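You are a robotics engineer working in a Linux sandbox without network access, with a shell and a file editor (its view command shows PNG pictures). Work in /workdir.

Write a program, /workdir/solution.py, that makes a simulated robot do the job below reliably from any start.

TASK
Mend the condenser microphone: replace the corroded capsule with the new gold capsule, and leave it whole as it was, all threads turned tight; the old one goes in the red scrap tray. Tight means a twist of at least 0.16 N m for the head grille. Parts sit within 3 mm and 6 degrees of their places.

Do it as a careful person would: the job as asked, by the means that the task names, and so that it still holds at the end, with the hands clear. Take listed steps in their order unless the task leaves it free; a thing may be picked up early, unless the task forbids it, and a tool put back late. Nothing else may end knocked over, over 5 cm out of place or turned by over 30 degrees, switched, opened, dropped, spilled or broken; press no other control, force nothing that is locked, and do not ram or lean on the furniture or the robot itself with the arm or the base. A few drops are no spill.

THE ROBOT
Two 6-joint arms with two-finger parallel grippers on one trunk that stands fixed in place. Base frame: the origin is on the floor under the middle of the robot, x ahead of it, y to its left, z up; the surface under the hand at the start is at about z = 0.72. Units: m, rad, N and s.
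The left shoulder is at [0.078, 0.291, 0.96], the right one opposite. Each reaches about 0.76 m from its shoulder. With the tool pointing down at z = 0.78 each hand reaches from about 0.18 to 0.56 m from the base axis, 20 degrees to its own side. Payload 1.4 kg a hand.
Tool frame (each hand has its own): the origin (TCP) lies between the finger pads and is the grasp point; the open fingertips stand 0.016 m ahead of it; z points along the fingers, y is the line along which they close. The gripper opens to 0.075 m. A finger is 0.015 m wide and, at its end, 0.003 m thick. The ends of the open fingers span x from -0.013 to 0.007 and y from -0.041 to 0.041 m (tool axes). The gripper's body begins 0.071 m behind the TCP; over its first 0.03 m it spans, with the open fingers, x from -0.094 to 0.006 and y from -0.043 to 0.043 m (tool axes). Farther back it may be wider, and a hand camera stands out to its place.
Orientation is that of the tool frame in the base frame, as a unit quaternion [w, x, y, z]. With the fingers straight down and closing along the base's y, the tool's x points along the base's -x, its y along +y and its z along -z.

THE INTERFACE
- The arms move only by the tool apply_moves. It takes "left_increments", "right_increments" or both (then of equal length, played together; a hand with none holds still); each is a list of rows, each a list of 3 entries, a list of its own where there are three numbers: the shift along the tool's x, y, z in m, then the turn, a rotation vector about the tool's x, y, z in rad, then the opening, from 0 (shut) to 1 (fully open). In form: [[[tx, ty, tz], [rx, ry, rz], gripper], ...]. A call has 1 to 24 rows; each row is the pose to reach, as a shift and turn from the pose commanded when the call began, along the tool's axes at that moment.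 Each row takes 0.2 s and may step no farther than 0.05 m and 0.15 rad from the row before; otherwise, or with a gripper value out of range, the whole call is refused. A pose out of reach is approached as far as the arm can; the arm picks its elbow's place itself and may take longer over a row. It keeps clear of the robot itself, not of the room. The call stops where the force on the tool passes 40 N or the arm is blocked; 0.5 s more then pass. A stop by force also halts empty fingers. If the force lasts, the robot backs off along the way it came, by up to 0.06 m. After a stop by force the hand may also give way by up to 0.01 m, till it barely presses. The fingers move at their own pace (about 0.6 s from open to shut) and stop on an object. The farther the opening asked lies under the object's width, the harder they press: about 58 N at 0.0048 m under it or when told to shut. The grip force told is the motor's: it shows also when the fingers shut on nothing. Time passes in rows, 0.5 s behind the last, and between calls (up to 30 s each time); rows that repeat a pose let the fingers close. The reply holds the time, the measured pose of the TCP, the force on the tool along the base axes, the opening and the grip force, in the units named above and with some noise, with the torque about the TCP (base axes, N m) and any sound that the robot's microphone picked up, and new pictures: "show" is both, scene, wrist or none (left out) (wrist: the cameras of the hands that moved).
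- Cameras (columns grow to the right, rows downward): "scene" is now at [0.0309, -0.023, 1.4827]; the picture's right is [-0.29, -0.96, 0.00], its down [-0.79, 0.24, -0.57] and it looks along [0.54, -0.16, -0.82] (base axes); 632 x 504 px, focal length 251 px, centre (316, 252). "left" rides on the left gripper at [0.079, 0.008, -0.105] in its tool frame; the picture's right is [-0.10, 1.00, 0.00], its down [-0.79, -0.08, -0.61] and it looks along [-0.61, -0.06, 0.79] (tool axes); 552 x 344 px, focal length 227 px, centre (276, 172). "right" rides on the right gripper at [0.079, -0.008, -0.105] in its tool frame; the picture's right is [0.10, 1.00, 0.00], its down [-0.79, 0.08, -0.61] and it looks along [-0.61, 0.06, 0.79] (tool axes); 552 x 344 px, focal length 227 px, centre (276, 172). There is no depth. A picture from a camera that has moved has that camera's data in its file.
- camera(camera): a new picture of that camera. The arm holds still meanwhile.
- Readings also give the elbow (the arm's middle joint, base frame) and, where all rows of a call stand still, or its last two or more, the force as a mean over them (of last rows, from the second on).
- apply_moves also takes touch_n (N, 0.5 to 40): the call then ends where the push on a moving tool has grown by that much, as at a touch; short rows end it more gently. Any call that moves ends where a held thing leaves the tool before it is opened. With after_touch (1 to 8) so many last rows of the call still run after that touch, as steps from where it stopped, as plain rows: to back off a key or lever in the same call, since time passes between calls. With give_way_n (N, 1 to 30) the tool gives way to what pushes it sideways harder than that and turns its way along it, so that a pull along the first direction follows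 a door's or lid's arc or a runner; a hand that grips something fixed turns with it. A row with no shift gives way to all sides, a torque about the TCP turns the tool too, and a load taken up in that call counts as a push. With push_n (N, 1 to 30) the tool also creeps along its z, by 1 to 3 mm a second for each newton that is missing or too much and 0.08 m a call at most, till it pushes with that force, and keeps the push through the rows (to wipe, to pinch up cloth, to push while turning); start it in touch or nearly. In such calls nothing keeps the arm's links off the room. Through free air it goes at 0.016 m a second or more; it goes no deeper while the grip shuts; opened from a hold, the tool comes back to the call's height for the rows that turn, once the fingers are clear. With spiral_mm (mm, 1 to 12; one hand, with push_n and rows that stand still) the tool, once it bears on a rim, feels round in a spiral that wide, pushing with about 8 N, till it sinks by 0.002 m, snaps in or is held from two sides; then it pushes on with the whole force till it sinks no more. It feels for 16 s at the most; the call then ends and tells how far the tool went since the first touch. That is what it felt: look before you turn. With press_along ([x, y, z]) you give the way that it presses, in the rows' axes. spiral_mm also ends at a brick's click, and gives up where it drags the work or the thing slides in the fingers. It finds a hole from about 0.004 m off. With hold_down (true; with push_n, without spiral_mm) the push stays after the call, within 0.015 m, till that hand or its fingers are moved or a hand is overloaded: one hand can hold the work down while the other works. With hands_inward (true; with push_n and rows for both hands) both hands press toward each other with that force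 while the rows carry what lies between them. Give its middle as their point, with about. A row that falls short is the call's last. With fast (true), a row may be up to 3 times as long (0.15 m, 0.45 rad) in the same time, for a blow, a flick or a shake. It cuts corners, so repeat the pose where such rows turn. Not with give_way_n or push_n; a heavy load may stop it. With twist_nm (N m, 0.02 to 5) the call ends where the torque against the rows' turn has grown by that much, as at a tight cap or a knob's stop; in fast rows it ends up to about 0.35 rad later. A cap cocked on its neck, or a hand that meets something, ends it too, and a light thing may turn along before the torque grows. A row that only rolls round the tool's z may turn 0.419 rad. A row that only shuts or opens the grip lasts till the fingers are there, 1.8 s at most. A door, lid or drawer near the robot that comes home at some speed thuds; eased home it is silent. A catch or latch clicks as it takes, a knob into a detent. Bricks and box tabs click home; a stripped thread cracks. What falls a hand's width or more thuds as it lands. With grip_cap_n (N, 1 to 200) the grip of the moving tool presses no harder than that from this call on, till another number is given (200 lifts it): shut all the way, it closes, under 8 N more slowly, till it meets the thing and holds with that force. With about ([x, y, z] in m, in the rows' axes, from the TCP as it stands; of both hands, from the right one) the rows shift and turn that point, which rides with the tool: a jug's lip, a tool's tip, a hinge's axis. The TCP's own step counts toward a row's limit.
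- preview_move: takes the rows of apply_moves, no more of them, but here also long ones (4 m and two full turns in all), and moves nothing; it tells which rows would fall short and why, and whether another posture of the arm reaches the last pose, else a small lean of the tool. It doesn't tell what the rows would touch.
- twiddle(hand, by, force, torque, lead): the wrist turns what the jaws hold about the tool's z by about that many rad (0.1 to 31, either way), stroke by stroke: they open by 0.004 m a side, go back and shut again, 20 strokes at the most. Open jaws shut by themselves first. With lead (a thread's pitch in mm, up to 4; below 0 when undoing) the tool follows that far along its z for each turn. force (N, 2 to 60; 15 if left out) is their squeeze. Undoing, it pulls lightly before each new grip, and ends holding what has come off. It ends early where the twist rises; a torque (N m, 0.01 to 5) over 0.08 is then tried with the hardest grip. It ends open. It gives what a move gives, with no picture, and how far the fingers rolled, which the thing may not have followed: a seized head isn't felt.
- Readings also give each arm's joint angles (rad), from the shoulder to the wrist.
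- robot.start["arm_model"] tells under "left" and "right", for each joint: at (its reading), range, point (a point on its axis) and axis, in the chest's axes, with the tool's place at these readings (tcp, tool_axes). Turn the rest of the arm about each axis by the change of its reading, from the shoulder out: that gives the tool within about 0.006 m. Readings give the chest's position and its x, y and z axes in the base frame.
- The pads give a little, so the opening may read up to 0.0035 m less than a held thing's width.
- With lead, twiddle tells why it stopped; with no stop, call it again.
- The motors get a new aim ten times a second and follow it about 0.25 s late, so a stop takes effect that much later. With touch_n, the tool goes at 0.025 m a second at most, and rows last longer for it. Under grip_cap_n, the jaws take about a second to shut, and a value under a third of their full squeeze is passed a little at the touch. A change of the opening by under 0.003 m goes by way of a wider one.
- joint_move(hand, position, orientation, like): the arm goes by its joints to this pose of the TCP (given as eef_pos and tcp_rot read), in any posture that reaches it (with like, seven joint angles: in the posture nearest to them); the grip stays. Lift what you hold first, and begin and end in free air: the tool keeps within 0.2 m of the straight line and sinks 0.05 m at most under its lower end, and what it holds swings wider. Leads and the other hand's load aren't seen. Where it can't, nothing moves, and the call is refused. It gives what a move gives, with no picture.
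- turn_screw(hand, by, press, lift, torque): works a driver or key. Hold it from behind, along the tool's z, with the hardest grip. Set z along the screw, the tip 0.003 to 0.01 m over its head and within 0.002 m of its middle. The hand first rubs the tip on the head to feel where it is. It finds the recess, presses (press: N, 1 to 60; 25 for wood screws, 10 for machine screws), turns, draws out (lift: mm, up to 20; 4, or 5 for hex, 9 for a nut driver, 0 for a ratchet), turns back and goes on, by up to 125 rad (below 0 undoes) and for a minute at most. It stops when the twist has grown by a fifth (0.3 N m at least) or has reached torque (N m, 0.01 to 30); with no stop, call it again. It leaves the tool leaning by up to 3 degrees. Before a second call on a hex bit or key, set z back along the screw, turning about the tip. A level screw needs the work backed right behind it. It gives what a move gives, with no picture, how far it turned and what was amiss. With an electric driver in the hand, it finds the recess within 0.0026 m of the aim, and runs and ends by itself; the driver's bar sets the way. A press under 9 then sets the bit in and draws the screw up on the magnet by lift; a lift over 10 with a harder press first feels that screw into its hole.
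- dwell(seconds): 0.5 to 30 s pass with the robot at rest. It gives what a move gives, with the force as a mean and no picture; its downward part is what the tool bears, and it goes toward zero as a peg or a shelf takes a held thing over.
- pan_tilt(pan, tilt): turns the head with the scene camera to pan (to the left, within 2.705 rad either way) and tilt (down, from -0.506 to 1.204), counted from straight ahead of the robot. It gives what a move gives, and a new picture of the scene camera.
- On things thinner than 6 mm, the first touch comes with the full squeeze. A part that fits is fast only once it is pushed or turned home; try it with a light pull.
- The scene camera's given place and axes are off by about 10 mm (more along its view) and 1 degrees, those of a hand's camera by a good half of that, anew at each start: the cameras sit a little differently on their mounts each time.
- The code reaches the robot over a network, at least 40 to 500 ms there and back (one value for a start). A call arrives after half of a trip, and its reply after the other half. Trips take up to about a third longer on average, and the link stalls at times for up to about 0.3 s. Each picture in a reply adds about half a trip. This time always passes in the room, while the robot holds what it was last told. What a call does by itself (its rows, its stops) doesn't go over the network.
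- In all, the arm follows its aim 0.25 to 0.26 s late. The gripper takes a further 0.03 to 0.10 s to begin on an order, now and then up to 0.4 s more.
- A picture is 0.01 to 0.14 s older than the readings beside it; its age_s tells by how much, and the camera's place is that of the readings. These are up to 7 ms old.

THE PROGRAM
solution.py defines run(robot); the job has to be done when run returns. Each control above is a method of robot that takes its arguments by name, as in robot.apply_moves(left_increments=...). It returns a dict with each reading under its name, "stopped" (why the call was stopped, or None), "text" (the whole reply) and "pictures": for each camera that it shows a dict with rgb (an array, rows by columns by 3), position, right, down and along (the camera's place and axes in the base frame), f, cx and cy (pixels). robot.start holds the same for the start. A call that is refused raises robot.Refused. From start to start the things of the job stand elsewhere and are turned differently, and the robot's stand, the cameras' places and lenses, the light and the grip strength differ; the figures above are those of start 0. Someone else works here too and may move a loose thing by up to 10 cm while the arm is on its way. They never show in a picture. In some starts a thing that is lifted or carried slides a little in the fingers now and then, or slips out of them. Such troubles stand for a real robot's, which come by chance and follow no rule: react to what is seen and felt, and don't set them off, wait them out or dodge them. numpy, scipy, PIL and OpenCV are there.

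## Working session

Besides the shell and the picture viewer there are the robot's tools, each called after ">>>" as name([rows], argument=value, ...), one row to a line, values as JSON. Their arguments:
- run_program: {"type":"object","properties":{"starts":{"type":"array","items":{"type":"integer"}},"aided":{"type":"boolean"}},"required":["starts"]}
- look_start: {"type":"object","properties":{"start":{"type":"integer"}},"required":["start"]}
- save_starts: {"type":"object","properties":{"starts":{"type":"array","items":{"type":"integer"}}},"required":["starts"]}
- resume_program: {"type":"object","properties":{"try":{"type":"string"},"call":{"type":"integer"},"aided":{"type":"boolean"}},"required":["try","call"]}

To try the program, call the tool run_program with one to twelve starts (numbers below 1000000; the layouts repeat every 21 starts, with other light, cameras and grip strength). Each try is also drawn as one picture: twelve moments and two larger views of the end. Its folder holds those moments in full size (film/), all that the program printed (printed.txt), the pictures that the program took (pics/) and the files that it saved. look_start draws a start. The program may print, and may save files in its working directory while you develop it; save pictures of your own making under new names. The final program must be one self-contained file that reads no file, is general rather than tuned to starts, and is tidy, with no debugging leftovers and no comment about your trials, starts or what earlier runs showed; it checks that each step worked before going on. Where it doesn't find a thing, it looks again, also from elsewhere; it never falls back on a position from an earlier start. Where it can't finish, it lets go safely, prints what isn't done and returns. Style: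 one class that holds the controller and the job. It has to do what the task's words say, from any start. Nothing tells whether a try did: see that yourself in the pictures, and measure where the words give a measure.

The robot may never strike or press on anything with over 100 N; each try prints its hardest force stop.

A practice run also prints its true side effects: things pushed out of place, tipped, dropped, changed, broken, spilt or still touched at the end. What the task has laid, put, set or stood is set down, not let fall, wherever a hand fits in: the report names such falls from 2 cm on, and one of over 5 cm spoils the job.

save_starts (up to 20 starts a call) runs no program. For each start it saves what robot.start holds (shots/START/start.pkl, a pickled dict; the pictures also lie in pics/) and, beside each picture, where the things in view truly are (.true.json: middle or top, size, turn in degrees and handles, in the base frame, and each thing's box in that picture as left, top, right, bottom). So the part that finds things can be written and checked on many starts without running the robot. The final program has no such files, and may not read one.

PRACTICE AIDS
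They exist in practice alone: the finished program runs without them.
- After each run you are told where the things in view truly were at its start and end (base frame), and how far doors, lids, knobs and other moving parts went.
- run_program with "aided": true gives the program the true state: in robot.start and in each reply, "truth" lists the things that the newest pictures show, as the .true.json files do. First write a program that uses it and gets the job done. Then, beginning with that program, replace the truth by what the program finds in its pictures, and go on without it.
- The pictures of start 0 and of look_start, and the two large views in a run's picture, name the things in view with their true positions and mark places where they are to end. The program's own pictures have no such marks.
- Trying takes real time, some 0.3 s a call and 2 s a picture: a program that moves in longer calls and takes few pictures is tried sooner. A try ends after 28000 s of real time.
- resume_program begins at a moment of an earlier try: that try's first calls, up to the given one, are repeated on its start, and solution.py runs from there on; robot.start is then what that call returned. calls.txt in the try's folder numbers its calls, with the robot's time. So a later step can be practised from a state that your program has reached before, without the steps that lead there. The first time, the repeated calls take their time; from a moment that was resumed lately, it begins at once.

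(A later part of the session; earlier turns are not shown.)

```bash
cd /workdir; sed -n 520,1010p solution.py
```

```text
    def table_colour(self, views):
        spots = lattice(np.arange(0.28, 0.56, 0.01), np.arange(-0.4, 0.45, 0.01), [TABLE])
        colours = np.vstack([self.sample(view.rgb, pixels)[(pixels[:, 1] < 0.85 * view.centre[1]) & np.all(
            (pixels > 2) & (pixels < 2 * view.centre - 2), axis=1)] for view in views for pixels in [self.project(view, spots)]])
        return np.maximum(np.median(colours, axis=0), 5)

    def survey_joints(self, arm, x, y, z, yaw, lean):
        sign = 1 if arm.side == "left" else -1
        return self.solve(arm, np.array([x, sign * y, z]), tool_axes(sign * yaw, lean))

    def calibrate(self, arm, rise=0.0):
        """Look round from above the table and learn where the hand and its camera truly are."""
        views = []
        for higher in (rise, rise + 0.03):
            for x, y, z, yaw, lean in SURVEY:
                q = self.survey_joints(arm, x, y, z + higher, yaw, lean)
                if q is not None:
                    views.append(self.view_of(arm.side, self.travel(arm, q, hold=3, grip=1.0, show="wrist")))
            if self.fit_calibration(arm, views) > 0.75:
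                arm.white = self.table_colour(views)
                return [self.develop(view) for view in views]
        raise self.Trouble(f"the {arm.side} hand could not be calibrated")

    # ------------------------------------------------------------------ fitting shapes to pictures

    @staticmethod
    def make_shape(frustums):
        surfaces, first, last, *ends = zip(*frustums)
        start, end = (np.array([UP * spot if np.isscalar(spot) else spot for spot in spots]) for spots in ends)
        length, axes = np.linalg.norm(end - start, axis=1), unit(end - start)
        skin = []
        for a, b, axis, near, far in zip(start, end, axes, first, last):
            across = unit(cross(axis, np.array([1.0, 0, 0])))
            for share in np.linspace(0, 1, 2 + int(np.linalg.norm(b - a) / 0.012)):
                radius = near + (far - near) * share
                skin += [a + (b - a) * share + turn(axis * angle) @ across * radius
                         for angle in np.linspace(0, 2 * np.pi, 8 if radius < 0.012 else 20, endpoint=False)]
        return Record(start=start, axis=axes, length=length, radius=np.array(first), skin=np.array(skin),
                      round=np.all(axes[:, 2] > 0.99),
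                      slope=(np.array(last) - first) / length,
                      tone=np.array([TONES[name.split("/")[part]] for part in (0, -1, -1) for name in surfaces]))

    def make_thing(self, name, frustums, stain, rests, heart=0.0, on="lost", **handling):
        """heart is the height over its origin at which the thing shows its stain best."""
        return Record(name=name, shape=self.make_shape(frustums), stain=stain, rests=rests, heart=heart,
                      p=None, R=np.eye(3), on=on, home=False, **handling)

    def develop(self, view):
        """Add to a view its colours relative to the table's, their gradients, and where the hand hides it."""
        height, width = view.rgb.shape[:2]

        def distance_from(*solids):
            mask = np.ones((height, width), np.uint8)
            for corners in solids:
                pixels = self.project(view, view.tool_p + corners @ view.tool_R.T) - 0.5
                cv2.fillConvexPoly(mask, cv2.convexHull(np.round(pixels).astype(np.int32)), 0)
            return cv2.distanceTransform(mask, cv2.DIST_L2, 3) - cv2.distanceTransform(1 - mask, cv2.DIST_L2, 3)

        finger = FINGER + [0, view.width / 2, 0]
        view.off_palm = distance_from(PALM)
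        view.off_hand = distance_from(PALM, finger, finger * [1, -1, 1])
        view.colour = cv2.GaussianBlur((view.rgb / self.arms[view.camera].white).astype(np.float32), (0, 0), 0.6)
        tones = view.colour @ np.float32([[1 / 3, 1], [1 / 3, 0], [1 / 3, -1]])
        view.slopes = np.dstack([cv2.Scharr(tones, -1, 1, 0, scale=1 / 32), cv2.Scharr(tones, -1, 0, 1, scale=1 / 32)])
        view.soft_slopes = 1.5 * cv2.GaussianBlur(view.slopes, (0, 0), 1.3)
        return view

    @staticmethod
    def sample(image, pixels):
        """The image's values at these places; 0 outside it."""
        flat = np.clip(pixels.reshape(-1, 2) - 0.5, -9, 9999).astype(np.float32)
        grid = np.pad(flat, ((0, 1024 - len(flat) % 1024), (0, 0))).reshape(-1, 1024, 2)
        values = cv2.remap(image, grid, None, cv2.INTER_LINEAR).reshape(-1, *image.shape[2:])
        return values[:len(flat)].reshape(pixels.shape[:-1] + image.shape[2:])

    @staticmethod
    def cast(things, eye, rays):
        """Distance and tone of the first surface that each ray meets (inf and the table's if none)."""
        depths, tones = [np.full((len(rays), 1), 9.0)], [[TONES["table"]]]
        for thing in things:
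            shape = thing.shape
            origin, way = (eye - thing.p) @ thing.R - shape.start, rays @ thing.R
            level, climb = (origin * shape.axis).sum(1), way @ shape.axis.T + 1e-9
            radius, flare = shape.radius + shape.slope * level, shape.slope * climb
            a = 1 - climb ** 2 - flare ** 2 + 1e-9
            b = way @ origin.T - level * climb - radius * flare
            c = (origin ** 2).sum(1) - level ** 2 - radius ** 2
            t = np.array([(-b - np.sqrt(np.maximum(b * b - a * c, 0))) / a, -level / climb, (shape.length - level) / climb])
            inside = (t > 0) & (np.abs(level + t * climb - shape.length / 2) < shape.length / 2 + 1e-6)
            depths.extend(np.where(inside & ((a * t + 2 * b) * t + c < 1e-9), t, np.inf))
            tones.append(shape.tone)
        depths = np.hstack(depths)
        return depths.min(1), np.vstack(tones)[depths.argmin(1)]

    def outline(self, view, thing, others, spacing=2.0):
        """The visible edges of a thing: points in its own frame, their normals and the contrast across them."""
        shape, eye = thing.shape, (view.p - thing.p) @ thing.R
        points, tangents = [], []
        for start, axis, length, radius, slope in zip(shape.start, shape.axis, shape.length, shape.radius, shape.slope):
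            level = (eye - start) @ axis
            toward = eye - start - level * axis + 1e-7
            u, v = unit(toward), unit(cross(axis, toward))
            pitch = spacing * np.linalg.norm(eye - start) / view.f
            for s in (0, length):
                count = 6 + int(2 * np.pi * (radius + slope * s) / pitch)
                angle = np.arange(count)[:, None] * 2 * np.pi / count
                points.append(start + s * axis + (radius + slope * s) * (np.cos(angle) * u + np.sin(angle) * v))
                tangents.append(np.cos(angle) * v - np.sin(angle) * u)
            cosine = (radius + slope * level) / np.linalg.norm(toward)
            for side in (-1, 1) if abs(cosine) < 1 else ():
                out = cosine * u + side * np.sqrt(1 - cosine ** 2) * v
                s = np.arange(pitch / 2, length, pitch)[:, None]
                points.append(start + s * axis + (radius + slope * s) * out)
                tangents.append(np.tile(axis + slope * out, (len(s), 1)))
        points, tangents = np.vstack(points), np.vstack(tangents)
        spots = thing.p + points @ thing.R.T
        pixels = self.project(view, spots)
        along = unit(self.project(view, spots + 1e-4 * tangents @ thing.R.T) - pixels)
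        normals = along[:, ::-1] * [1, -1]
        probes = np.vstack([pixels - 0.6 * normals, pixels, pixels + 0.6 * normals])
        depth, tone = self.cast([thing, *others, *view.load], view.p, self.local_rays(view, probes) @ view.R.T)
        depth, tone = depth.reshape(3, -1), tone.reshape(3, -1, 3)
        off_hand = self.sample(view.off_hand, pixels)
        in_tool = (spots - view.tool_p) @ view.tool_R
        before_finger = (off_hand < -3) & (np.abs(in_tool[:, 1]) < view.width / 2) & (in_tool[:, 2] < 0.04)
        tone[(depth > 8) & before_finger] = TONES["black"]
        contrast, either_way = (tone[2] - tone[0])[:, :2], tone[2, :, 2] != tone[0, :, 2]
        contrast[either_way] = 0.3, 0
        contrast[:, 0] *= np.where(np.abs(contrast[:, 1]) > 0.3, 0.3, 1)
        size = np.linalg.norm(contrast, axis=1)
        before_finger &= np.abs(contrast[:, 1]) > 0.3
        keep = ((depth[1] > np.linalg.norm(spots - view.p, axis=1) - 0.0015) & (size > 0.25)
                & ((off_hand > 2.5) | before_finger) & (self.sample(view.off_palm, pixels) > 2.5))
        probe = (normals[:, :, None] * unit(contrast)[:, None, :]).reshape(-1, 4)
        return Record(points=points[keep], normals=normals[keep], probe=probe[keep], either_way=either_way[keep],
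                      weight=np.minimum(size[keep] / 0.6, 1))

    def find_edges(self, view, edges, pixels, reach):
        """How far along its normal the picture's edge lies from each point, and how clear it is (0 to 1)."""
        offsets = np.arange(-reach - 0.5, reach + 0.6, 0.5)
        normals = edges.normals[:, None, None]
        grid = pixels[:, None, None] + offsets[:, None, None] * normals + np.arange(-2, 3)[:, None] * normals[..., ::-1] * [1, -1]
        slope = (self.sample(view.soft_slopes if reach > 3 else view.slopes, grid).mean(2) * edges.probe[:, None]).sum(2)
        slope = np.where(edges.either_way[:, None], np.abs(slope), slope)
        middle = slope[:, 1:-1]
        peaks = np.where((middle >= slope[:, :-2]) & (middle > slope[:, 2:]), middle, 0)
        best = (peaks * np.exp(-(offsets[1:-1] / reach) ** 2)).argmax(1)
        rows = np.arange(len(best))
        left, top, right = (slope[rows, best + k] for k in range(3))
        shift = np.clip((right - left) / np.maximum(2 * top - left - right, 1e-6) / 4, -0.25, 0.25)
        return offsets[best + 1] + shift, np.clip((peaks[rows, best] - 0.02) / 0.04, 0, 1)

    def fit(self, thing, views, slack, others=(), axes=np.eye(3)):
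        """A copy of the thing moved onto its edges in the views; slack is the doubt in its place and turn."""
        thing = Record(**vars(thing))
        p0, R0, frame = thing.p, thing.R, np.kron(np.eye(2), axes)
        for reach in (5, 3, 2, 2):
            found = []
            for view in views:
                edges = self.outline(view, thing, others)
                if len(edges.points):
                    pixels = self.project(view, thing.p + edges.points @ thing.R.T)
                    offset, clarity = self.find_edges(view, edges, pixels, reach)
                    found.append((view, edges, (pixels * edges.normals).sum(1) + offset, clarity))
            thing.support, thing.seen = 0.0, sum(edges.weight.sum() for _, edges, _, _ in found)
            for _ in range(4 if found else 0):
                normal = frame @ np.diag(np.power(slack, -2.0)) @ frame.T
                pull = normal @ np.r_[p0 - thing.p, rotvec_of(R0 @ thing.R.T)]
                thing.support = 0.0
                for view, edges, target, clarity in found:
                    arms = edges.points @ thing.R.T
                    local = (thing.p + arms - view.p) @ view.R
                    flat = (local[:, :2] / local[:, 2:] * edges.normals).sum(1)
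                    miss = target - edges.normals @ view.centre - view.f * flat
                    by_shift = view.f / local[:, 2:] * np.c_[edges.normals, -flat] @ view.R.T
                    J = np.c_[by_shift, cross(arms, by_shift)]
                    weight = edges.weight * clarity / (1 + (miss / (0.35 * reach)) ** 2) ** 2
                    normal, pull = normal + J.T @ (J * weight[:, None]), pull + J.T @ (weight * miss)
                    thing.support += (edges.weight * clarity)[np.abs(miss) < 1.2].sum() / (thing.seen + 5)
                step = np.linalg.solve(normal, pull)
                thing.p, thing.R = thing.p + step[:3], turn(step[3:]) @ thing.R
            if thing.shape.round:
                thing.R = turn(cross(R0[:, 2], thing.R[:, 2])) @ R0
        return thing

    def slide(self, thing, views, shifts, others=()):
        """The shift that lays the thing's edges best on the views', and a score for it."""
        scores, total = np.zeros(len(shifts)), 5.0
        for view in views:
            edges = self.outline(view, thing, others, spacing=3.0)
            pixels = self.project(view, (thing.p + edges.points @ thing.R.T) + shifts[:, None])
            slope = (self.sample(view.soft_slopes, pixels) * edges.probe).sum(2)
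            slope = np.where(edges.either_way, np.abs(slope), slope)
            scores += np.clip(slope / 0.1, -0.5, 1) * (self.sample(view.off_hand, pixels) > 2) @ edges.weight
            total += edges.weight.sum()
        return shifts[scores.argmax()], scores.max() / total

    # ------------------------------------------------------------------ finding things

    def others(self, *these):
        return [thing for thing in self.things
                if thing.p is not None and thing.on not in ("hand", "lost") and all(thing is not one for one in these)]

    def riders(self, thing):
        return [other for other in self.others() if thing is self.mic and other.on in ("mic", "thread")]

    @staticmethod
    def stain(name, colour):
        """How well colours (relative to the table's) fit the name, from 0 to 1."""
        r, g, b = np.moveaxis(colour, -1, 0)
        yellow, red, light = (r - b) / (r + b + 0.2), (r - g) / (r + g + 0.2), (r + g + b) / 3
        if name == "gold":
            return ramp(yellow, 0.27, 0.42) * ramp(red, 0.28, 0.2)
        if name == "red":
            return ramp(red, 0.18, 0.28)
        if name == "dark":
            return ramp(light, 0.7, 0.5) * ramp(np.abs(yellow), 0.25, 0.15) * ramp(red, 0.2, 0.1)
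        return ramp(light, 0.45, 0.6) * ramp(np.abs(yellow), 0.14, 0.08)

    def stain_map(self, name, views, height, others):
        """The stain on the level plane at this height over the table, and how many views show each cell."""
        total, count = np.zeros(GRID.shape[:2]), np.zeros(GRID.shape[:2])
        for view in views:
            clear = (view.off_hand > 3).astype(np.uint8)
            for thing in others + view.load:
                skin = thing.p + thing.shape.skin @ thing.R.T
                if ((skin - view.p) @ view.R[:, 2]).min() > 0.02:
                    cv2.fillConvexPoly(clear, cv2.convexHull(self.project(view, skin).astype(np.int32)), 0)
            pixels = self.project(view, GRID + UP * (self.level + height))
            seen = self.sample(cv2.erode(clear, np.ones((5, 5), np.uint8)), pixels) > 0
            total += seen * self.stain(name, self.sample(view.colour, pixels))
            count += seen
        return total / np.maximum(count, 1), count

    def shows(self, view, spot, margin=8):
        pixel = self.project(view, spot)
        inside = np.all((pixel > margin) & (pixel < 2 * view.centre - margin))
        return inside and self.sample(view.off_hand, pixel[None])[0] > margin / 2

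    def snap_to(self, guess, views, others, reach):
        """Slide a guess over the table onto its edges; returns the score."""
        step = max(1.6 * min(np.linalg.norm(view.p - guess.p) / view.f for view in views), reach / 14)
< truncated lines 244-250 >
...re."""
        others, guesses = self.others(thing, *self.riders(thing)), []
        shape = self.make_shape(WHOLE) if thing is self.mic and self.grille.on == "thread" else thing.shape
        odds = np.where(self.bare | (thing is self.gold), 1.0, 0.6)
        wanted = odds * (np.min([self.range_to(arm, GRID) for arm in self.arms.values()], axis=0) < 0.6)
        wanted *= self.table if near is None else np.linalg.norm((GRID - near)[..., :2], axis=2) < 0.16
        if thing is not self.mic:
            wanted *= np.linalg.norm((GRID - self.mic.p)[..., :2], axis=2) > 0.048
        for height, tilt, headings in thing.rests:
            share, count = self.stain_map(thing.stain, views, height + thing.heart, others)
            size = np.median(np.linalg.norm(shape.skin[:, :2], axis=1)) / CELL / 2
            score = ndimage.gaussian_filter(share * count / (count + 0.15 * len(views)), size) * wanted
            peaks = np.argwhere((score == ndimage.maximum_filter(score, 9)) & (score > max(0.15, 0.5 * score.max())))
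            for peak in sorted(map(tuple, peaks), key=lambda peak: -score[peak])[:4]:
                spot = GRID[peak] + UP * (self.level + height)
                close = sorted((view for view in views if self.shows(view, spot)),
                               key=lambda view: np.linalg.norm(view.p - spot))[:5]
                for yaw in np.arange(headings if close else 0) * np.pi / 8:
                    guess = Record(shape=shape, p=spot, R=turn(UP * yaw) @ turn(tilt), views=close, odds=odds[peak])
                    guess.score = self.snap_to(guess, close, others, 4 * size * CELL)
                    guesses.append(guess)
        guesses.sort(key=lambda guess: -guess.score)
        fits = [self.fit(guess, guess.views, [0.01, 0.01, 0.001, 0.01, 0.01, 0.3], others) for guess in guesses[:6]]
        for fit in fits:
            pixels = [self.project(view, fit.p + UP * thing.heart + lattice(*[[-0.002, 0.002]] * 3)) for view in fit.views]
            stain = max(self.stain(thing.stain, self.sample(view.colour, spots)).max() for view, spots in zip(fit.views, pixels))
            fit.score = fit.support * (1 + stain) * (1 + fit.odds) / 4
        best = max(fits, key=lambda fit: fit.score, default=None)
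        return best if best and best.score > enough else None

    def sight_mic(self, views, near=None):
        """The microphone as a freshly calibrated hand sees it, the table's height being in doubt; or None."""
        level, fits = self.level, []
        for rise in (0.0, -0.008, 0.008, -0.016, 0.016, -0.024, 0.024):
            self.level = level + rise
            guess = self.search(self.mic, views, near, enough=0.35)
            if guess:
                fits.append(self.fit(guess, guess.views, [0.01] * 3 + [0.005] * 3, self.others(self.mic, *self.riders(self.mic))))
                if fits[-1].support > 0.65:
                    break
        self.level = level
        return max(fits, key=lambda fit: fit.support, default=None)

    def search_tray(self, views):
        """Update the tray's place from as much of it as the views show; False if that is too little."""
        shares, counts = np.stack([self.stain_map("red", views, height, self.others()) for height in (0.004, TRAY[2])], 1)
        evidence = ((2 * np.where(counts > 0, shares, 1).min(0) - 1) * (counts[1] > 0)).astype(np.float32)
        marks, best = np.arange(-24, 25) * CELL, Record(score=0.25)
        drift = 0 if self.tray.p is None else 0.3 * np.linalg.norm(GRID - self.tray.p * [1, 1, 0], axis=2)
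        for yaw in np.arange(24) * np.pi / 24:
            local = np.abs(lattice(marks, marks, [0.0]) @ turn(UP * yaw))
            inside = np.all(local < TRAY / 2, axis=1).reshape(len(marks), -1).astype(np.float32)
            score = cv2.GaussianBlur(cv2.filter2D(evidence, -1, inside / inside.sum()), (0, 0), 1.5) - drift
            if score.max() > best.score:
                best = Record(score=score.max(), p=GRID.reshape(-1, 3)[score.argmax()] + UP * self.level, R=turn(UP * yaw))
        if best.score > 0.25:
            self.tray.p, self.tray.R = best.p, best.R
        return best.score > 0.25

    def read_badge(self, view):
        """The heading of the microphone's front badge, if this view shows the whole of it."""
        angles = bearing(view.p - self.mic.p) + np.radians(np.arange(-70, 71))
        outward = np.c_[np.cos(angles), np.sin(angles), 0 * angles]
        heights = np.array([0.049, 0.057, 0.0585, 0.069, 0.0705, 0.078])
        pixels = self.project(view, self.mic.p + (0.026 * outward[:, None] + heights[:, None] * UP) @ self.mic.R.T)
        light = self.sample(view.colour[..., 0], pixels)
        shade = light[:, 1:-1].mean(1) / (light[:, [0, -1]].mean(1) + 0.02)
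        steps = np.gradient(ndimage.gaussian_filter1d(shade, 2))
        first = (steps[58:] - steps[:-58]).argmax()
        if self.sample(view.off_hand, pixels[first:first + 59]).min() < 3 or shade[first + 5:first + 54].mean() > 0.7:
            return None
        return angles[first + 29] if min(steps[first + 58], -steps[first]) > 0.015 else None

    def note_facing(self, views):
        angles = [angle for angle in map(self.read_badge, views) if angle is not None]
        if angles:
            self.facing = bearing(np.median([heading(angle) for angle in angles], axis=0))

    def map_table(self, arm, views):
        """Note the table's extent and all that stands on it besides the things of the job."""
        share, count = self.stain_map("plain", views, 0.005, self.others())
        labels, _ = ndimage.label((share > 0.6) & (count > 0))
        plain = labels == np.bincount(labels.ravel())[1:].argmax() + 1
        extent = np.zeros(plain.shape, np.uint8)
        cv2.fillConvexPoly(extent, cv2.convexHull(np.argwhere(plain)[:, ::-1].astype(np.int32)), 1)
        self.table = extent > 0
        low = GRID[ndimage.binary_erosion(self.table, iterations=2) & (share < 0.35) & (count > 1)] + UP * (self.level + 0.018)
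        tall = arm.landmarks[np.all((arm.landmarks > (0.3, -0.5, self.level + 0.03)) & (arm.landmarks < (0.9, 0.6, 1.05)), axis=1)]
        tall = np.unique(np.round(tall / 0.01), axis=0) * 0.01
        tall = tall[cKDTree(tall).query(tall, 5)[0][:, -1] < 0.03] if len(tall) > 5 else tall
        tall = tall[np.linalg.norm((tall - self.mic.p)[:, :2], axis=1) > 0.06]
        margins = lattice([-0.015], [-0.04, 0, 0.04], [-0.03, 0.02])
        self.clutter = np.vstack([low, (tall[:, None] + margins).reshape(-1, 3)])
        for thing, radius in ((self.mic, 0.066), (self.gold, 0.026), (self.tray, 0.11)):
            if thing.p is not None:
                self.clutter = self.clutter[np.linalg.norm((self.clutter - thing.p)[:, :2], axis=1) > radius]
        self.bare = cKDTree(self.clutter[:, :2]).query(GRID[..., :2])[0] > 0.008

    # ------------------------------------------------------------------ keeping track

    def look(self, arm):
        view = self.develop(self.view_of(arm.side, self.play(arm, [arm.command], show="wrist")))
        if arm.load:
            self.gauge_hold(arm, view)
        return view

    @staticmethod
    def held(arm, p, R):
        """The hand's load with the tool at this pose."""
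        return Record(shape=arm.load.shape, p=p + R @ arm.hold.p, R=R @ arm.hold.R)

    def gauge_hold(self, arm, view):
        """Measure how the load lies in the fingers: as it was grasped, unless it has plainly slid."""
        marks, others, arm.hold = np.arange(-0.012, 0.0125, 0.001), self.others(), arm.grasped
        grasped, across = self.held(arm, view.tool_p, view.tool_R), view.tool_R[:, 1]
        ahead = unit(cross(across, grasped.R[:, 2]))
        axes, shifts = np.c_[ahead, across, cross(ahead, across)], lattice(marks, [0.0], marks) @ view.tool_R.T
        forward, roll, pitch, spin = arm.load.play
        fits = [self.fit(grasped, [view], [forward, 0.0007, 0.004, roll, pitch, spin], others, axes)]
        for angle in (0.0, -0.07, 0.07, -0.15, 0.15, -0.3, 0.3):
            guess = Record(shape=grasped.shape, p=grasped.p, R=turn(across * angle) @ grasped.R)
            guess.p = guess.p + self.slide(guess, [view], shifts, others)[0]
            fits.append(self.fit(guess, [view], [0.004, 0.0007, 0.004, roll, 2 * pitch, spin], others, axes))
        best = max(fits, key=lambda fit: fit.support + 0.08 * (fit is fits[0]))
        if best.support > FAIR_FIT:
            arm.hold = Record(p=(best.p - view.tool_p) @ view.tool_R, R=view.tool_R.T @ best.R)
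            arm.grasped = arm.grasped if best is fits[0] else arm.hold
        view.load = [self.held(arm, view.tool_p, view.tool_R)]
        arm.hold = Record(p=arm.hold.p + arm.felt, R=arm.hold.R, support=best.support)

    def put(self, thing, fit, on="table"):
        """Note a thing's new pose; what sits on it goes along."""
        for rider in self.riders(thing):
            rider.p = rider.p + (fit.p - thing.p) + (fit.R - thing.R) @ UP * rider.seat
        thing.p, thing.R, thing.on = fit.p, fit.R, on

    @staticmethod
    def yaw_slack(thing, view):
        """A standing disc shows its turn from above, but hardly from in front."""
        return 0.006 + 0.3 * ramp(unit(view.p - thing.p)[2], 0.4, 0.65)

    def track(self, thing, view):
        """Refit a thing that should be on the table at its known place; False if it is not."""
        guess, others = Record(**vars(thing)), self.others(thing)
        guess.R, tilt = (np.eye(3), 0.018) if thing is self.mic else (guess.R, 0.008)
        slack = [0.005, 0.005, 0.003, tilt, tilt, self.yaw_slack(thing, view)]
        fits = [self.fit(guess, [view], slack, others)]
        self.snap_to(guess, [view], others, 0.012)
        best = max(fits + [self.fit(guess, [view], slack, others)], key=lambda fit: fit.support)
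        if best.support < FAIR_FIT:
            return False
        self.put(thing, best)
        if thing is self.mic:
            self.note_facing([view])
        return True

    def track_rider(self, thing, view, enough=FAIR_FIT):
        """Refit a thing that should sit on the microphone; False if it does not."""
        seats, spin = [(UP * thing.seat, turn(UP * bearing(thing.R[:, 0])))], 0.3
        if thing.on == "thread":
            seats.insert(0, (UP * GRILLE_SEAT, np.eye(3)))
        elif thing is self.grille:
            seats += [(UP * thing.seat + 0.009 * heading(yaw), turn(0.2 * cross(UP, heading(yaw)))) for yaw in np.arange(8) * np.pi / 4]
            if thing.on == "mic":
                seats.insert(0, ((thing.p - self.mic.p) @ self.mic.R, self.mic.R.T @ thing.R))
        elif thing.on == "mic" and self.yaw_slack(thing, view) < 0.1:
            spin = self.yaw_slack(thing, view)
        else:
            seats += [(UP * thing.seat, turn(UP * yaw)) for yaw in np.arange(8) * np.pi / 8]
        fits = [self.fit(Record(shape=thing.shape, p=self.mic.p + self.mic.R @ p, R=self.mic.R @ R), [view],
                         [0.0005 + p[0] ** 2 * 30, 0.0005 + p[1] ** 2 * 30, 0.003, 0.02, 0.02, spin], self.others(thing)) for p, R in seats]
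        best = max(fits, key=lambda fit: fit.support + 0.03 * (fit is fits[0]))
        if best.support > enough:
            self.put(thing, best, thing.on if thing.on == "thread" else "mic")
        return best.support > enough

    def confirm(self, arm, thing):
        """Look at a thing and refit it; a setback if it is no longer where it was."""
        view = self.look(arm)
        base = self.mic if thing.on in ("mic", "thread") else thing
        if not self.track(base, view):
            fit = self.search(base, [view], near=base.p)
            if fit and fit.score > 0.65:
                self.put(base, fit)
            else:
                base.on = "lost"
            raise self.Setback(f"the {base.name} is not where it was")
        if thing.on == "mic" and not self.track_rider(thing, view):
            thing.on = "lost"
            raise self.Setback(f"the {thing.name} is not on the microphone")
        return view

    def overlook(self, arm, spot):
        """Joint readings for a close look at a spot of the table, or None."""
        out, obstacles = unit((spot - arm.points[0]) * [1, 1, 0]), self.obstacles(arm)
        for back in np.arange(0.04, 0.25, 0.04):
            p = (spot - back * out) * [1, 1, 0] + UP * (self.level + 0.215)
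            stance = self.stance(arm, p, tool_axes(bearing(out), 0.08 + 3 * back), FULL_OPEN, obstacles)
            if stance:
                return stance.q
        return None

    def lookouts(self, spot=None):
        """Look over the table from more and more places, first at the spot; with a loaded hand, or else with both in turn."""
        arms = sorted(self.arms.values(), key=lambda arm: (not arm.calibrated, spot is not None and self.range_to(arm, spot)))
        for arm in [self.carrier()] if self.carrier() else arms:
            self.take_over(arm)
            views, batches = [], [[self.survey_joints(arm, *place) for place in batch] for batch in LOOKOUTS]
            for batch in batches if spot is None else [[self.overlook(arm, spot)]] + batches:
                for q in (q for q in batch if q is not None):
                    self.go(arm, q, FULL_OPEN)
                    views.append(self.look(arm))
                if views:
                    yield views

    def lies_in_tray(self, views):
        share, count = self.stain_map("dark", views, 0.012, self.others(self.old))
        inside = np.all(np.abs((GRID - self.tray.p) @ self.tray.R)[..., :2] < TRAY[:2] / 2 - 0.012, axis=2)
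        return (share * (count > 0))[inside].sum() * CELL ** 2 > 2e-4

    def find_tray(self):
        if not any(self.search_tray(views) for views in self.lookouts()):
            raise self.Trouble("the scrap tray cannot be found")

    def find(self, thing):
        """Look for a thing whose place is no longer known: on the microphone, in the tray and on the table."""
        could_ride = thing is self.grille or (thing is not self.mic and not self.riders(self.mic))
        for views in self.lookouts(thing.p):
            if could_ride and any(self.track(self.mic, view) and self.track_rider(thing, view, 0.65) for view in views[-3:]):
                return
            if thing is self.old and self.search_tray(views) and self.lies_in_tray(views):
                thing.on, thing.p, thing.home = "tray", None, True
                return
            fits = [self.search(thing, views, near) for near in (thing.p, None)]
            fit = max(filter(None, fits), key=lambda fit: fit.score, default=None)
            if fit and fit.score > np.interp(len(views), [1, 4, 7, 9], [0.66, 0.6, 0.6, 0.5]):
                self.put(thing, fit)
                return self.note_facing(views if thing is self.mic else [])
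        raise self.Setback(f"the {thing.name} cannot be found")

    # ------------------------------------------------------------------ planning
```

```bash
cd /workdir; sed -n 1010,1380p solution.py
```

```text
    def hand_points(self, arm, q, opening):
        """Spheres (middles and radii) that cover the hand, its camera and the forearm."""
        p, R, _, places = self.chain(arm, q + arm.offsets)
        finger = FINGER_WIRES + [0, opening / 2, 0]
        hand = np.vstack([finger, finger * [1, -1, 1], PALM_WIRES, np.linspace((0.02, 0, -0.12), arm.camera_at, 3)])
        links = np.vstack([places[3:], np.linspace(places[2], places[3], 5)])
        radii = np.r_[np.zeros(2 * len(finger)), np.full(len(PALM_WIRES), 0.006), 0.02, 0.02, 0.028, np.full(8, 0.045)]
        return np.vstack([p + hand @ R.T, links]) + arm.shift, radii

    def obstacles(self, arm, ignored=None):
        clouds = [self.clutter] + [thing.p + thing.shape.skin @ thing.R.T for thing in self.things
                                   if thing.p is not None and thing.on != "hand" and thing is not ignored]
        if self.facing is not None:
            clouds.append(self.mic.p + KNOB @ turn(UP * self.facing).T)
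        if self.tray.p is not None:
            corners = np.array([(1, 1, 2), (1, -1, 2), (-1, -1, 2), (-1, 1, 2), (1, 1, 2)]) * TRAY / 2
            clouds += [self.tray.p + np.linspace(a, b, 20) @ self.tray.R.T for a, b in zip(corners, corners[1:])]
        clouds += [self.hand_points(other, self.park_joints(other), FULL_OPEN)[0] for other in self.arms.values() if other is not arm]
        return cKDTree(np.vstack(clouds))

    def clearance(self, arm, q, opening, obstacles, loaded=False):
        """The least gaps of the hand (and its load) to the obstacles and to the table."""
        points, radii = self.hand_points(arm, q, opening)
        if loaded:
            load = self.held(arm, *self.pose(arm, q))
            points = np.vstack([points, load.p + load.shape.skin @ load.R.T])
            radii = np.r_[radii, np.zeros(len(load.shape.skin))]
        stand = np.max([points[:, 0] - 0.18, np.abs(points[:, 1]) - 0.45, points[:, 2] - 0.875], axis=0)
        gaps = np.minimum(obstacles.query(points, distance_upper_bound=0.08)[0], stand) - radii
        return min(gaps.min(), 0.035), (points[:, 2] - radii).min() - self.level

    def go(self, arm, goal, opening=None):
        """Travel to these joint readings by a route that keeps well clear of everything; tight ends are glided."""
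        obstacles, loaded = self.obstacles(arm), arm.load is not None
        width = arm.load.width if loaded else opening or FULL_OPEN

        def room(q):
            return min(self.clearance(arm, q, width, obstacles, loaded))

        def way_to_room(q):
            ways = []
            for upward in (False, True):
                path = self.way_out(arm, q, 0.12, upward=upward)
                rooms = np.minimum([room(spot) for spot in path], 0.022)
                ways.append((rooms[:rooms.argmax() + 1].min() + rooms.max(), path[:rooms.argmax() + 1]))
            return max(ways, key=lambda way: way[0])[1]

        leave, arrive = way_to_room(self.joints(arm)), way_to_room(goal)[::-1]
        start, end, hub = leave[-1], arrive[0], self.survey_joints(arm, *SURVEY[0])
        routes = [[end]] + [[start - SHOULDER * a, end - SHOULDER * b, end] for a, b in
                            ((0, 0.12), (0.12, 0), (0.12, 0.12), (0.25, 0.25), (0.4, 0.4))]
        routes += [[start - SHOULDER * a, hub, end - SHOULDER * a, end] for a in (0, 0.15, 0.3)]
        enough, best = min(0.028, room(start) - 0.002, room(end) - 0.002), (-1.0, None)
        for route in routes:
            gap = min(room(q) for a, b in zip([start] + route, route)
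                      for q in np.linspace(a, b, 2 + int(np.abs(b - a).max() / 0.04)))
            best = max(best, (gap, route), key=lambda pair: pair[0])
            if gap > enough:
                break
        if best[0] < 0.012:
            raise self.Setback(f"there is no free way for the {arm.side} arm")
        if len(leave) > 1:
            self.glide(arm, leave[1:])
        grip = None if loaded or opening is None else opening / FULL_OPEN
        self.travel(arm, np.array(best[1]) + arm.droop, 0.028 if loaded else 0.035, grip=grip)
        if len(arrive) > 1:
            self.glide(arm, arrive)

    def park_joints(self, arm):
        return self.survey_joints(arm, *SURVEY[-1])

    def carrier(self):
        return next((arm for arm in self.arms.values() if arm.load), None)

    def take_over(self, arm):
        """Make this the working arm: the other one parks, and this one is calibrated if need be."""
        for other in self.arms.values():
            if other is not arm and np.abs(other.command - self.park_joints(other)).max() > 0.1:
                self.go(other, self.park_joints(other))
        if not arm.calibrated:
            fit = self.sight_mic(self.calibrate(arm), near=self.mic.p)
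            arm.shift = np.clip(self.mic.p - fit.p, -0.06, 0.06) if fit else arm.shift

    @staticmethod
    def tool_pose(p, R, hold):
        """The tool's pose that puts a thing, held like this, at p and R."""
        return p - R @ hold.R.T @ hold.p, R @ hold.R.T

    def awkwardness(self, arm, p, R):
        """A quick measure of how far a tool pose is from the arm's easy postures."""
        out = unit((p - arm.points[0]) * [1, 1, 0])
        side = cross(UP, out)
        lean, swing = np.arctan2(R[:, 2] @ out, -R[2, 2]), np.arcsin(np.clip(R[:, 2] @ side, -1, 1))
        roll = np.arctan2(R[:, 0] @ side, R[:, 1] @ side)
        wrist = np.linalg.norm(p + R @ [-0.044, 0, -0.166] - arm.points[0] - 0.04 * UP)
        camera = (p + R @ arm.camera_at)[2] - self.level
        if abs(roll) > 2.15 or not -1.1 < lean < 1.7 or wrist > 0.62 or camera < 0.03:
            return np.inf
        return 0.2 * roll ** 2 + swing ** 2 + 0.6 * (lean - 0.35) ** 2

    def stance(self, arm, p, R, opening, obstacles):
        """The joint readings for a tool pose and the risk of working there; None if it cannot be taken."""
        q = self.solve(arm, p, R, margin=0.08)
        if q is None:
            return None
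        gap, height = self.clearance(arm, q, opening, obstacles)
        if gap < 0.004 or height < 0.001:
            return None
        margin = np.minimum(q - arm.limits[:, 0], arm.limits[:, 1] - q).min()
        risk = 2 * ramp(gap, 0.02, 0.004) + 0.5 * ramp(height, 0.008, 0.001) + ramp(margin, 0.25, 0.08) + 2.5 * ramp(q[2], 0.8, 0.3)
        return Record(q=q, cost=risk + self.awkwardness(arm, p, R))

    def holds(self, thing, pose):
        """The ways to hold a thing: its pose in the tool's axes, its width there and a cost.

        A capsule is held by its rim, unless it stands on that."""
        if thing is self.grille:
            ways = [(spin, 0.0, lean, (-0.008, 0, depth), 0.05, 30 * (depth + 0.008))
                    for spin in np.arange(16) * np.pi / 8 for lean in np.arange(-0.7, 2.8, 0.2) for depth in (-0.008, 0.004)]
            ways += [(spin, 0.0, 0.0, ROLL_AXIS, 0.05, 0.3) for spin in np.arange(16) * np.pi / 8]
        else:
            ways = [(spin, tip, lean, (-0.002, 0, depth), 0.0325, 1.2 * abs(tip) + 150 * (depth - 0.004))
                    for spin in (np.pi / 2, -np.pi / 2) for tip in np.arange(-0.6, 0.7, 0.2)
                    for lean in np.arange(-0.4, 1.9, 0.15) for depth in (0.004, 0.011)]
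            ways += [(spin, -thing.rests[2][1][1], lean, (0, 0, 0.006), 0.009, 1.0) for spin in (0, np.pi)
                     for lean in np.arange(-0.45, 1.0, 0.15) if pose.R[2, 0] < -0.7]
        return [Record(p=np.array(spot), R=(turn([0, tip, 0]) @ tool_axes(spin, lean)).T, width=width,
                       cost=cost + 0.5 * abs(lean - 0.35) + 1.5 * ramp(lean, 0.6, 1.4) + self.doubt * self.random.random())
                for spin, tip, lean, spot, width, cost in ways]

    def best_goal(self, arm, thing, hold, goals, obstacles, limit=np.inf):
        """The cheapest of the poses offered by goals() at which the thing can be let go from this hold."""
        options, best = [], None
        for cost, p, R in goals(arm, thing, hold):
            tool = self.tool_pose(p, R, hold)
            options.append((cost + self.awkwardness(arm, *tool), cost, tool, p, R))
        for estimate, cost, tool, p, R in sorted(options, key=lambda option: option[0]):
            if estimate >= limit:
                break
            stance = self.stance(arm, *tool, min(thing.opening, thing.width + 0.016), obstacles)
            if stance and stance.cost + cost < limit:
                limit = stance.cost + cost
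                best = Record(q=stance.q, p=p, R=R, cost=limit)
        return best

    def plan(self, arm, thing, goals, pose=None):
        """The best hold by which the arm can take the thing (from this pose, if given) to a goal, or None."""
        pose, obstacles = pose or thing, self.obstacles(arm, thing)
        options = [(hold.cost + self.awkwardness(arm, *self.tool_pose(pose.p, pose.R, hold)), hold) for hold in self.holds(thing, pose)]
        best, limit = None, 12.0
        for estimate, hold in sorted(options, key=lambda option: option[0]):
            if estimate >= limit:
                break
            stance = self.stance(arm, *self.tool_pose(pose.p, pose.R, hold), thing.opening, obstacles)
            goal = stance and self.best_goal(arm, thing, hold, goals, obstacles, limit - stance.cost - hold.cost)
            if goal and all(self.clearance(arm, q, thing.opening, obstacles)[0] > 0.003
                            for q in self.way_out(arm, stance.q, 0.06, spacing=0.03)):
                limit = goal.cost + stance.cost + hold.cost
                best = Record(arm=arm, hold=hold, cost=limit)
        return best

    @staticmethod
    def range_to(arm, p):
        return np.linalg.norm((p - arm.points[0])[..., :2], axis=-1)

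    def free_spots(self, thing, arms, count):
        """Bare places of the table, each with a cost, that these arms reach and that leave room round the other things."""
        spots = GRID[::5, ::5][ndimage.binary_erosion(self.table, iterations=15)[::5, ::5]] + UP * self.level
        points = self.obstacles(self.left, thing).data
        room = cKDTree(points[points[:, 2] < self.level + 0.1, :2]).query(spots[:, :2])[0]
        middle = 0.4, np.mean([arm.points[0, 1] for arm in arms]) / 2
        cost = 4 * np.linalg.norm(spots[:, :2] - middle, axis=1) + 2 * ramp(room, 0.11, 0.05) + 2 * ramp(spots[:, 0], 0.37, 0.27)
        cost += 4 * ramp(np.max([self.range_to(arm, spots) for arm in arms], axis=0), 0.42, 0.55)
        if self.gold.on == "table" and thing is not self.gold:
            cost += 2 * ramp(np.linalg.norm((spots - self.gold.p)[:, :2], axis=1), 0.22, 0.08)
        cost[room < 0.05], chosen = np.inf, []
        while len(chosen) < count and np.isfinite(cost.min()):
            chosen.append((cost.min(), spots[cost.argmin()]))
            cost[np.linalg.norm(spots - chosen[-1][1], axis=1) < 0.06] = np.inf
        return chosen

    def rest_poses(self, thing, arms, count):
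        return [(cost + 2 * kind, spot + UP * height, turn(UP * yaw) @ turn(tilt))
                for cost, spot in self.free_spots(thing, arms, count)
                for kind, (height, tilt, _) in enumerate(thing.rests[:2]) for yaw in np.arange(16) * np.pi / 8]

    def plan_halfway(self, thing, goals):
        """A first move onto a bare place of the table: one from which the way on to a goal is open, or else any."""
        def by_range(p):
            return sorted(self.arms.values(), key=lambda arm: self.range_to(arm, p))

        second, best = by_range(self.tray.p)[0] if thing is self.old else self.left, None
        anywhere = list(filter(None, [self.plan(arm, thing, self.aside) for arm in by_range(thing.p)]))
        if not anywhere:
            thing.on = "lost"
            raise self.Setback(f"there is no way to take hold of the {thing.name}")
        for first in (plan.arm for plan in anywhere):
            for pose in sorted(self.rest_poses(thing, [first, second], 3)[::2], key=lambda pose: pose[0]):
                def there(*_, pose=pose):
                    return [pose]
                if best and best.cost < pose[0] + 2:
                    break
                plan = self.plan(first, thing, there)
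                onward = plan and self.plan(second, thing, goals, Record(p=pose[1], R=pose[2]))
                if onward and (not best or plan.cost + onward.cost < best.cost):
                    best = Record(plan=plan, goals=there, cost=plan.cost + onward.cost)
            if best:
                return best.plan, best.goals
        return anywhere[0], self.aside

    def aside(self, arm, thing, hold):
        """Poses on bare places of the table, or just over them for a thing that has slid up between the fingers.

        A capsule taken by its faces may also be stood on its rim again, with its stem toward the arm."""
        poses = self.rest_poses(thing, [arm], 8)
        if thing is not self.grille and abs(hold.R[1, 1]) > 0.7:
            height, tilt, _ = thing.rests[2]
            poses += [(cost + 3, spot + UP * height, turn(UP * bearing(spot - arm.points[0])) @ turn(tilt))
                      for cost, spot in self.free_spots(thing, [arm], 2)]
        return [(cost + 800 * rise, p + UP * rise, R) for cost, p, R in poses
                for rise in ((0, 0.005, 0.01) if thing.on == "hand" else (0,))]

    def in_tray(self, arm, thing, hold):
        """Poses that lay a capsule down in the tray, the more tipped over the better."""
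        out, poses = unit((self.tray.p - arm.points[0]) * [1, 1, 0]), []
        for nearer, swing, lean in lattice([0.0, 0.012, 0.024], [0.0, -0.7, 0.7], [-0.2, 0.0, 0.25, 0.5, 0.7]):
            R = tool_axes(bearing(out) + swing, lean) @ hold.R
            spot = self.tray.p - nearer * out + UP * (0.004 - (thing.shape.skin @ R[2]).min())
            poses.append((2500 * nearer ** 2 + 0.4 * ramp(R[2, 2], 0.6, 0.9) + 3 * ramp(R[2, 2], 0.9, 0.97), spot, R))
        return poses

    def in_socket(self, _, thing, hold):
        """The capsule seated with either face to the front; failing that at any turn, to be taken anew from there."""
        if abs(hold.R[1, 1]) > 0.7:
            return []
        hidden = 3 * ramp(hold.R[0, 2], 0.0, 0.3)
        return [(hidden + 4 * (step % 8 > 0), self.mic.p + self.mic.R[:, 2] * thing.seat,
                 self.mic.R @ turn(UP * (self.facing + (step + 4) * np.pi / 8))) for step in range(0, 16, 8 if thing.on == "mic" else 1)]

    def on_boss(self, arm, thing, hold):
        """The grille on the start of its thread, if it is held so that the wrist's roll turns it."""
        if arm is not self.left or np.any(np.abs(hold.p - ROLL_AXIS) > (0.004, 0.004, 0.007)) or hold.R[2, 2] > -0.9985:
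            return []
        return [(0.0, self.mic.p + self.mic.R[:, 2] * thing.seat, self.mic.R @ turn(UP * yaw)) for yaw in np.arange(32) * np.pi / 16]

    # ------------------------------------------------------------------ picking and placing

    def come_down(self, arm, q, rise, pivot=np.zeros(3)):
        """Glide in to these readings from about rise before them."""
        self.glide(arm, self.way_out(arm, q, rise, pivot)[::-1])

    def lift(self, arm, rise, upward=False):
        self.glide(arm, self.way_out(arm, self.joints(arm), rise, upward=upward)[1:])

    def reach_for(self, arm, thing, hold):
        q = self.solve(arm, *self.tool_pose(thing.p, thing.R, hold))
        if q is None:
            raise self.Setback(f"the {thing.name} is out of reach")
        return q

    def grasp(self, arm, thing):
        self.set_grip(arm, 0, thing.squeeze)
        if abs(self.state[arm.side + "_width"] - thing.width) > 0.0045:
            raise self.Setback(f"the fingers did not close on the {thing.name}")

    def take(self, arm, thing):
        """Note that the thing is now in the hand."""
        p, R = self.pose(arm)
        arm.hold = arm.grasped = Record(p=(thing.p - p) @ R, R=R.T @ thing.R, support=1.0)
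        arm.load, arm.felt, thing.on = thing, np.zeros(3), "hand"

    def let_go(self, arm, on, width):
        self.relax(arm)
        thing, pose = arm.load, self.held(arm, *self.pose(arm))
        thing.p, thing.R, thing.on, arm.load = pose.p, pose.R, on, None
        self.set_grip(arm, width)

    def close_on(self, arm, thing, hold, rise):
        """Come in over a thing, correct by sight (not for a disc seen edge-on) and grasp it."""
        self.go(arm, self.way_out(arm, self.reach_for(arm, thing, hold), rise, hold.p)[-1], thing.opening)
        self.confirm(arm, thing)
        self.come_down(arm, self.reach_for(arm, thing, hold), rise, hold.p)
        for _ in range(3 if thing.width > 0.02 else 0):
            view = self.confirm(arm, thing)
            q = self.reach_for(arm, thing, hold)
            if np.linalg.norm(((thing.p - view.tool_p) @ view.tool_R - hold.p) * [0.8, 1, 0.7]) < 0.002:
                break
            self.settle(arm, q, 0.0018, 2)
        self.grasp(arm, thing)

    def pick(self, arm, thing, hold):
        rise, thing.width = 0.075 if thing is self.grille else 0.06, hold.width
        self.close_on(arm, thing, hold, rise)
        self.take(arm, thing)
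        self.lift(arm, rise)
        self.look(arm)

    def draw_near(self, arm):
        """Lift the microphone by its grille and stand it a little nearer."""
        out = bearing(self.mic.p - arm.points[0])
        points = self.obstacles(arm, self.mic).data
        low = cKDTree(points[points[:, 2] < self.level + 0.026])
        shift = max((-0.03 * heading(out + angle) for angle in (0, 0.4, -0.4, 0.8, -0.8)),
                    key=lambda shift: min(low.query(self.mic.p + shift)[0], 0.07))
        self.close_on(arm, self.grille, Record(p=np.array([-0.008, 0, -0.006]), R=tool_axes(out, 0.45).T), 0.075)
        q, before = self.joints(arm), self.pose(arm)[0]
        J = self.chain(arm, q)[2]
        up, over = (np.linalg.lstsq(J, np.r_[way, 0, 0, 0], rcond=None)[0] for way in (0.012 * UP, shift))
        up += MIC_WEIGHT * J[2] / STIFFNESS
        self.draws += 1
        self.glide(arm, np.vstack([np.linspace(q + a, q + b, 11)[1:] for a, b in ((0, up), (up, up + over), (up + over, over))]))
        self.relax(arm)
        self.put(self.mic, Record(p=self.mic.p + (self.pose(arm)[0] - before) * [1, 1, 0], R=self.mic.R))
        self.set_grip(arm, FULL_OPEN)
        self.lift(arm, 0.075)
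        self.confirm(arm, self.mic)

    def choose_plan(self, thing, goals):
        """The left arm's plan, unless it is poor and the right arm has a clearly better one; None if neither will do.

        The right arm works on the microphone only where that is easy for it."""
        left = self.plan(self.left, thing, goals)
        if left and left.cost < 2.5:
            return left
        right = self.plan(self.arms["right"], thing, goals)
        if not right or (thing.on == "mic" and right.cost + self.doubt > 1.5):
            return left
        return right if not left or right.cost + 1.5 < left.cost else left

    def bring(self, thing, goals, finish):
        """One leg of bringing a thing to one of its goals; finish(arm, goals) puts it there."""
        if thing.on != "hand":
            plan = self.choose_plan(thing, goals)
            if plan is None:
                (plan, goals), finish = self.plan_halfway(thing, goals), self.set_down
            self.take_over(plan.arm)
            self.pick(plan.arm, thing, plan.hold)
        arm = self.carrier()
        if arm.hold.support < FAIR_FIT or not self.best_goal(arm, thing, arm.hold, goals, self.obstacles(arm)):
            goals, finish = self.aside, self.set_down
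        finish(arm, goals)

    def goal_for(self, arm, goals):
        goal = self.best_goal(arm, arm.load, arm.hold, goals, self.obstacles(arm))
        if goal is None:
            raise self.Setback(f"the {arm.load.name} cannot be put down as it is held")
        return goal

    def hover(self, arm, goals, rise):
        self.go(arm, self.way_out(arm, self.goal_for(arm, goals).q, rise)[-1])

    def land(self, arm, goals, on):
        """Lower the load until it rests, let go and rise."""
        goal = self.goal_for(arm, goals)
        self.come_down(arm, self.way_out(arm, goal.q, 0.007)[-1], 0.045)
        self.look(arm)
        load = self.held(arm, *self.pose(arm))
        gap = (load.p + load.shape.skin @ load.R.T)[:, 2].min() - (goal.p + load.shape.skin @ goal.R.T)[:, 2].min()
        self.lower(arm, max(gap, 0) + 0.003)
        self.let_go(arm, on, min(arm.load.opening, arm.load.width + 0.02))
        self.lift(arm, 0.075)

    def set_down(self, arm, goals):
        thing = arm.load
        self.hover(arm, goals, 0.055)
        self.land(arm, goals, "table")
        thing.R = turn(UP * bearing(thing.R[:, 0])) if thing.R[2, 2] > 0.98 else thing.R
        self.confirm(arm, thing)

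    def scrap(self, arm, goals):
```

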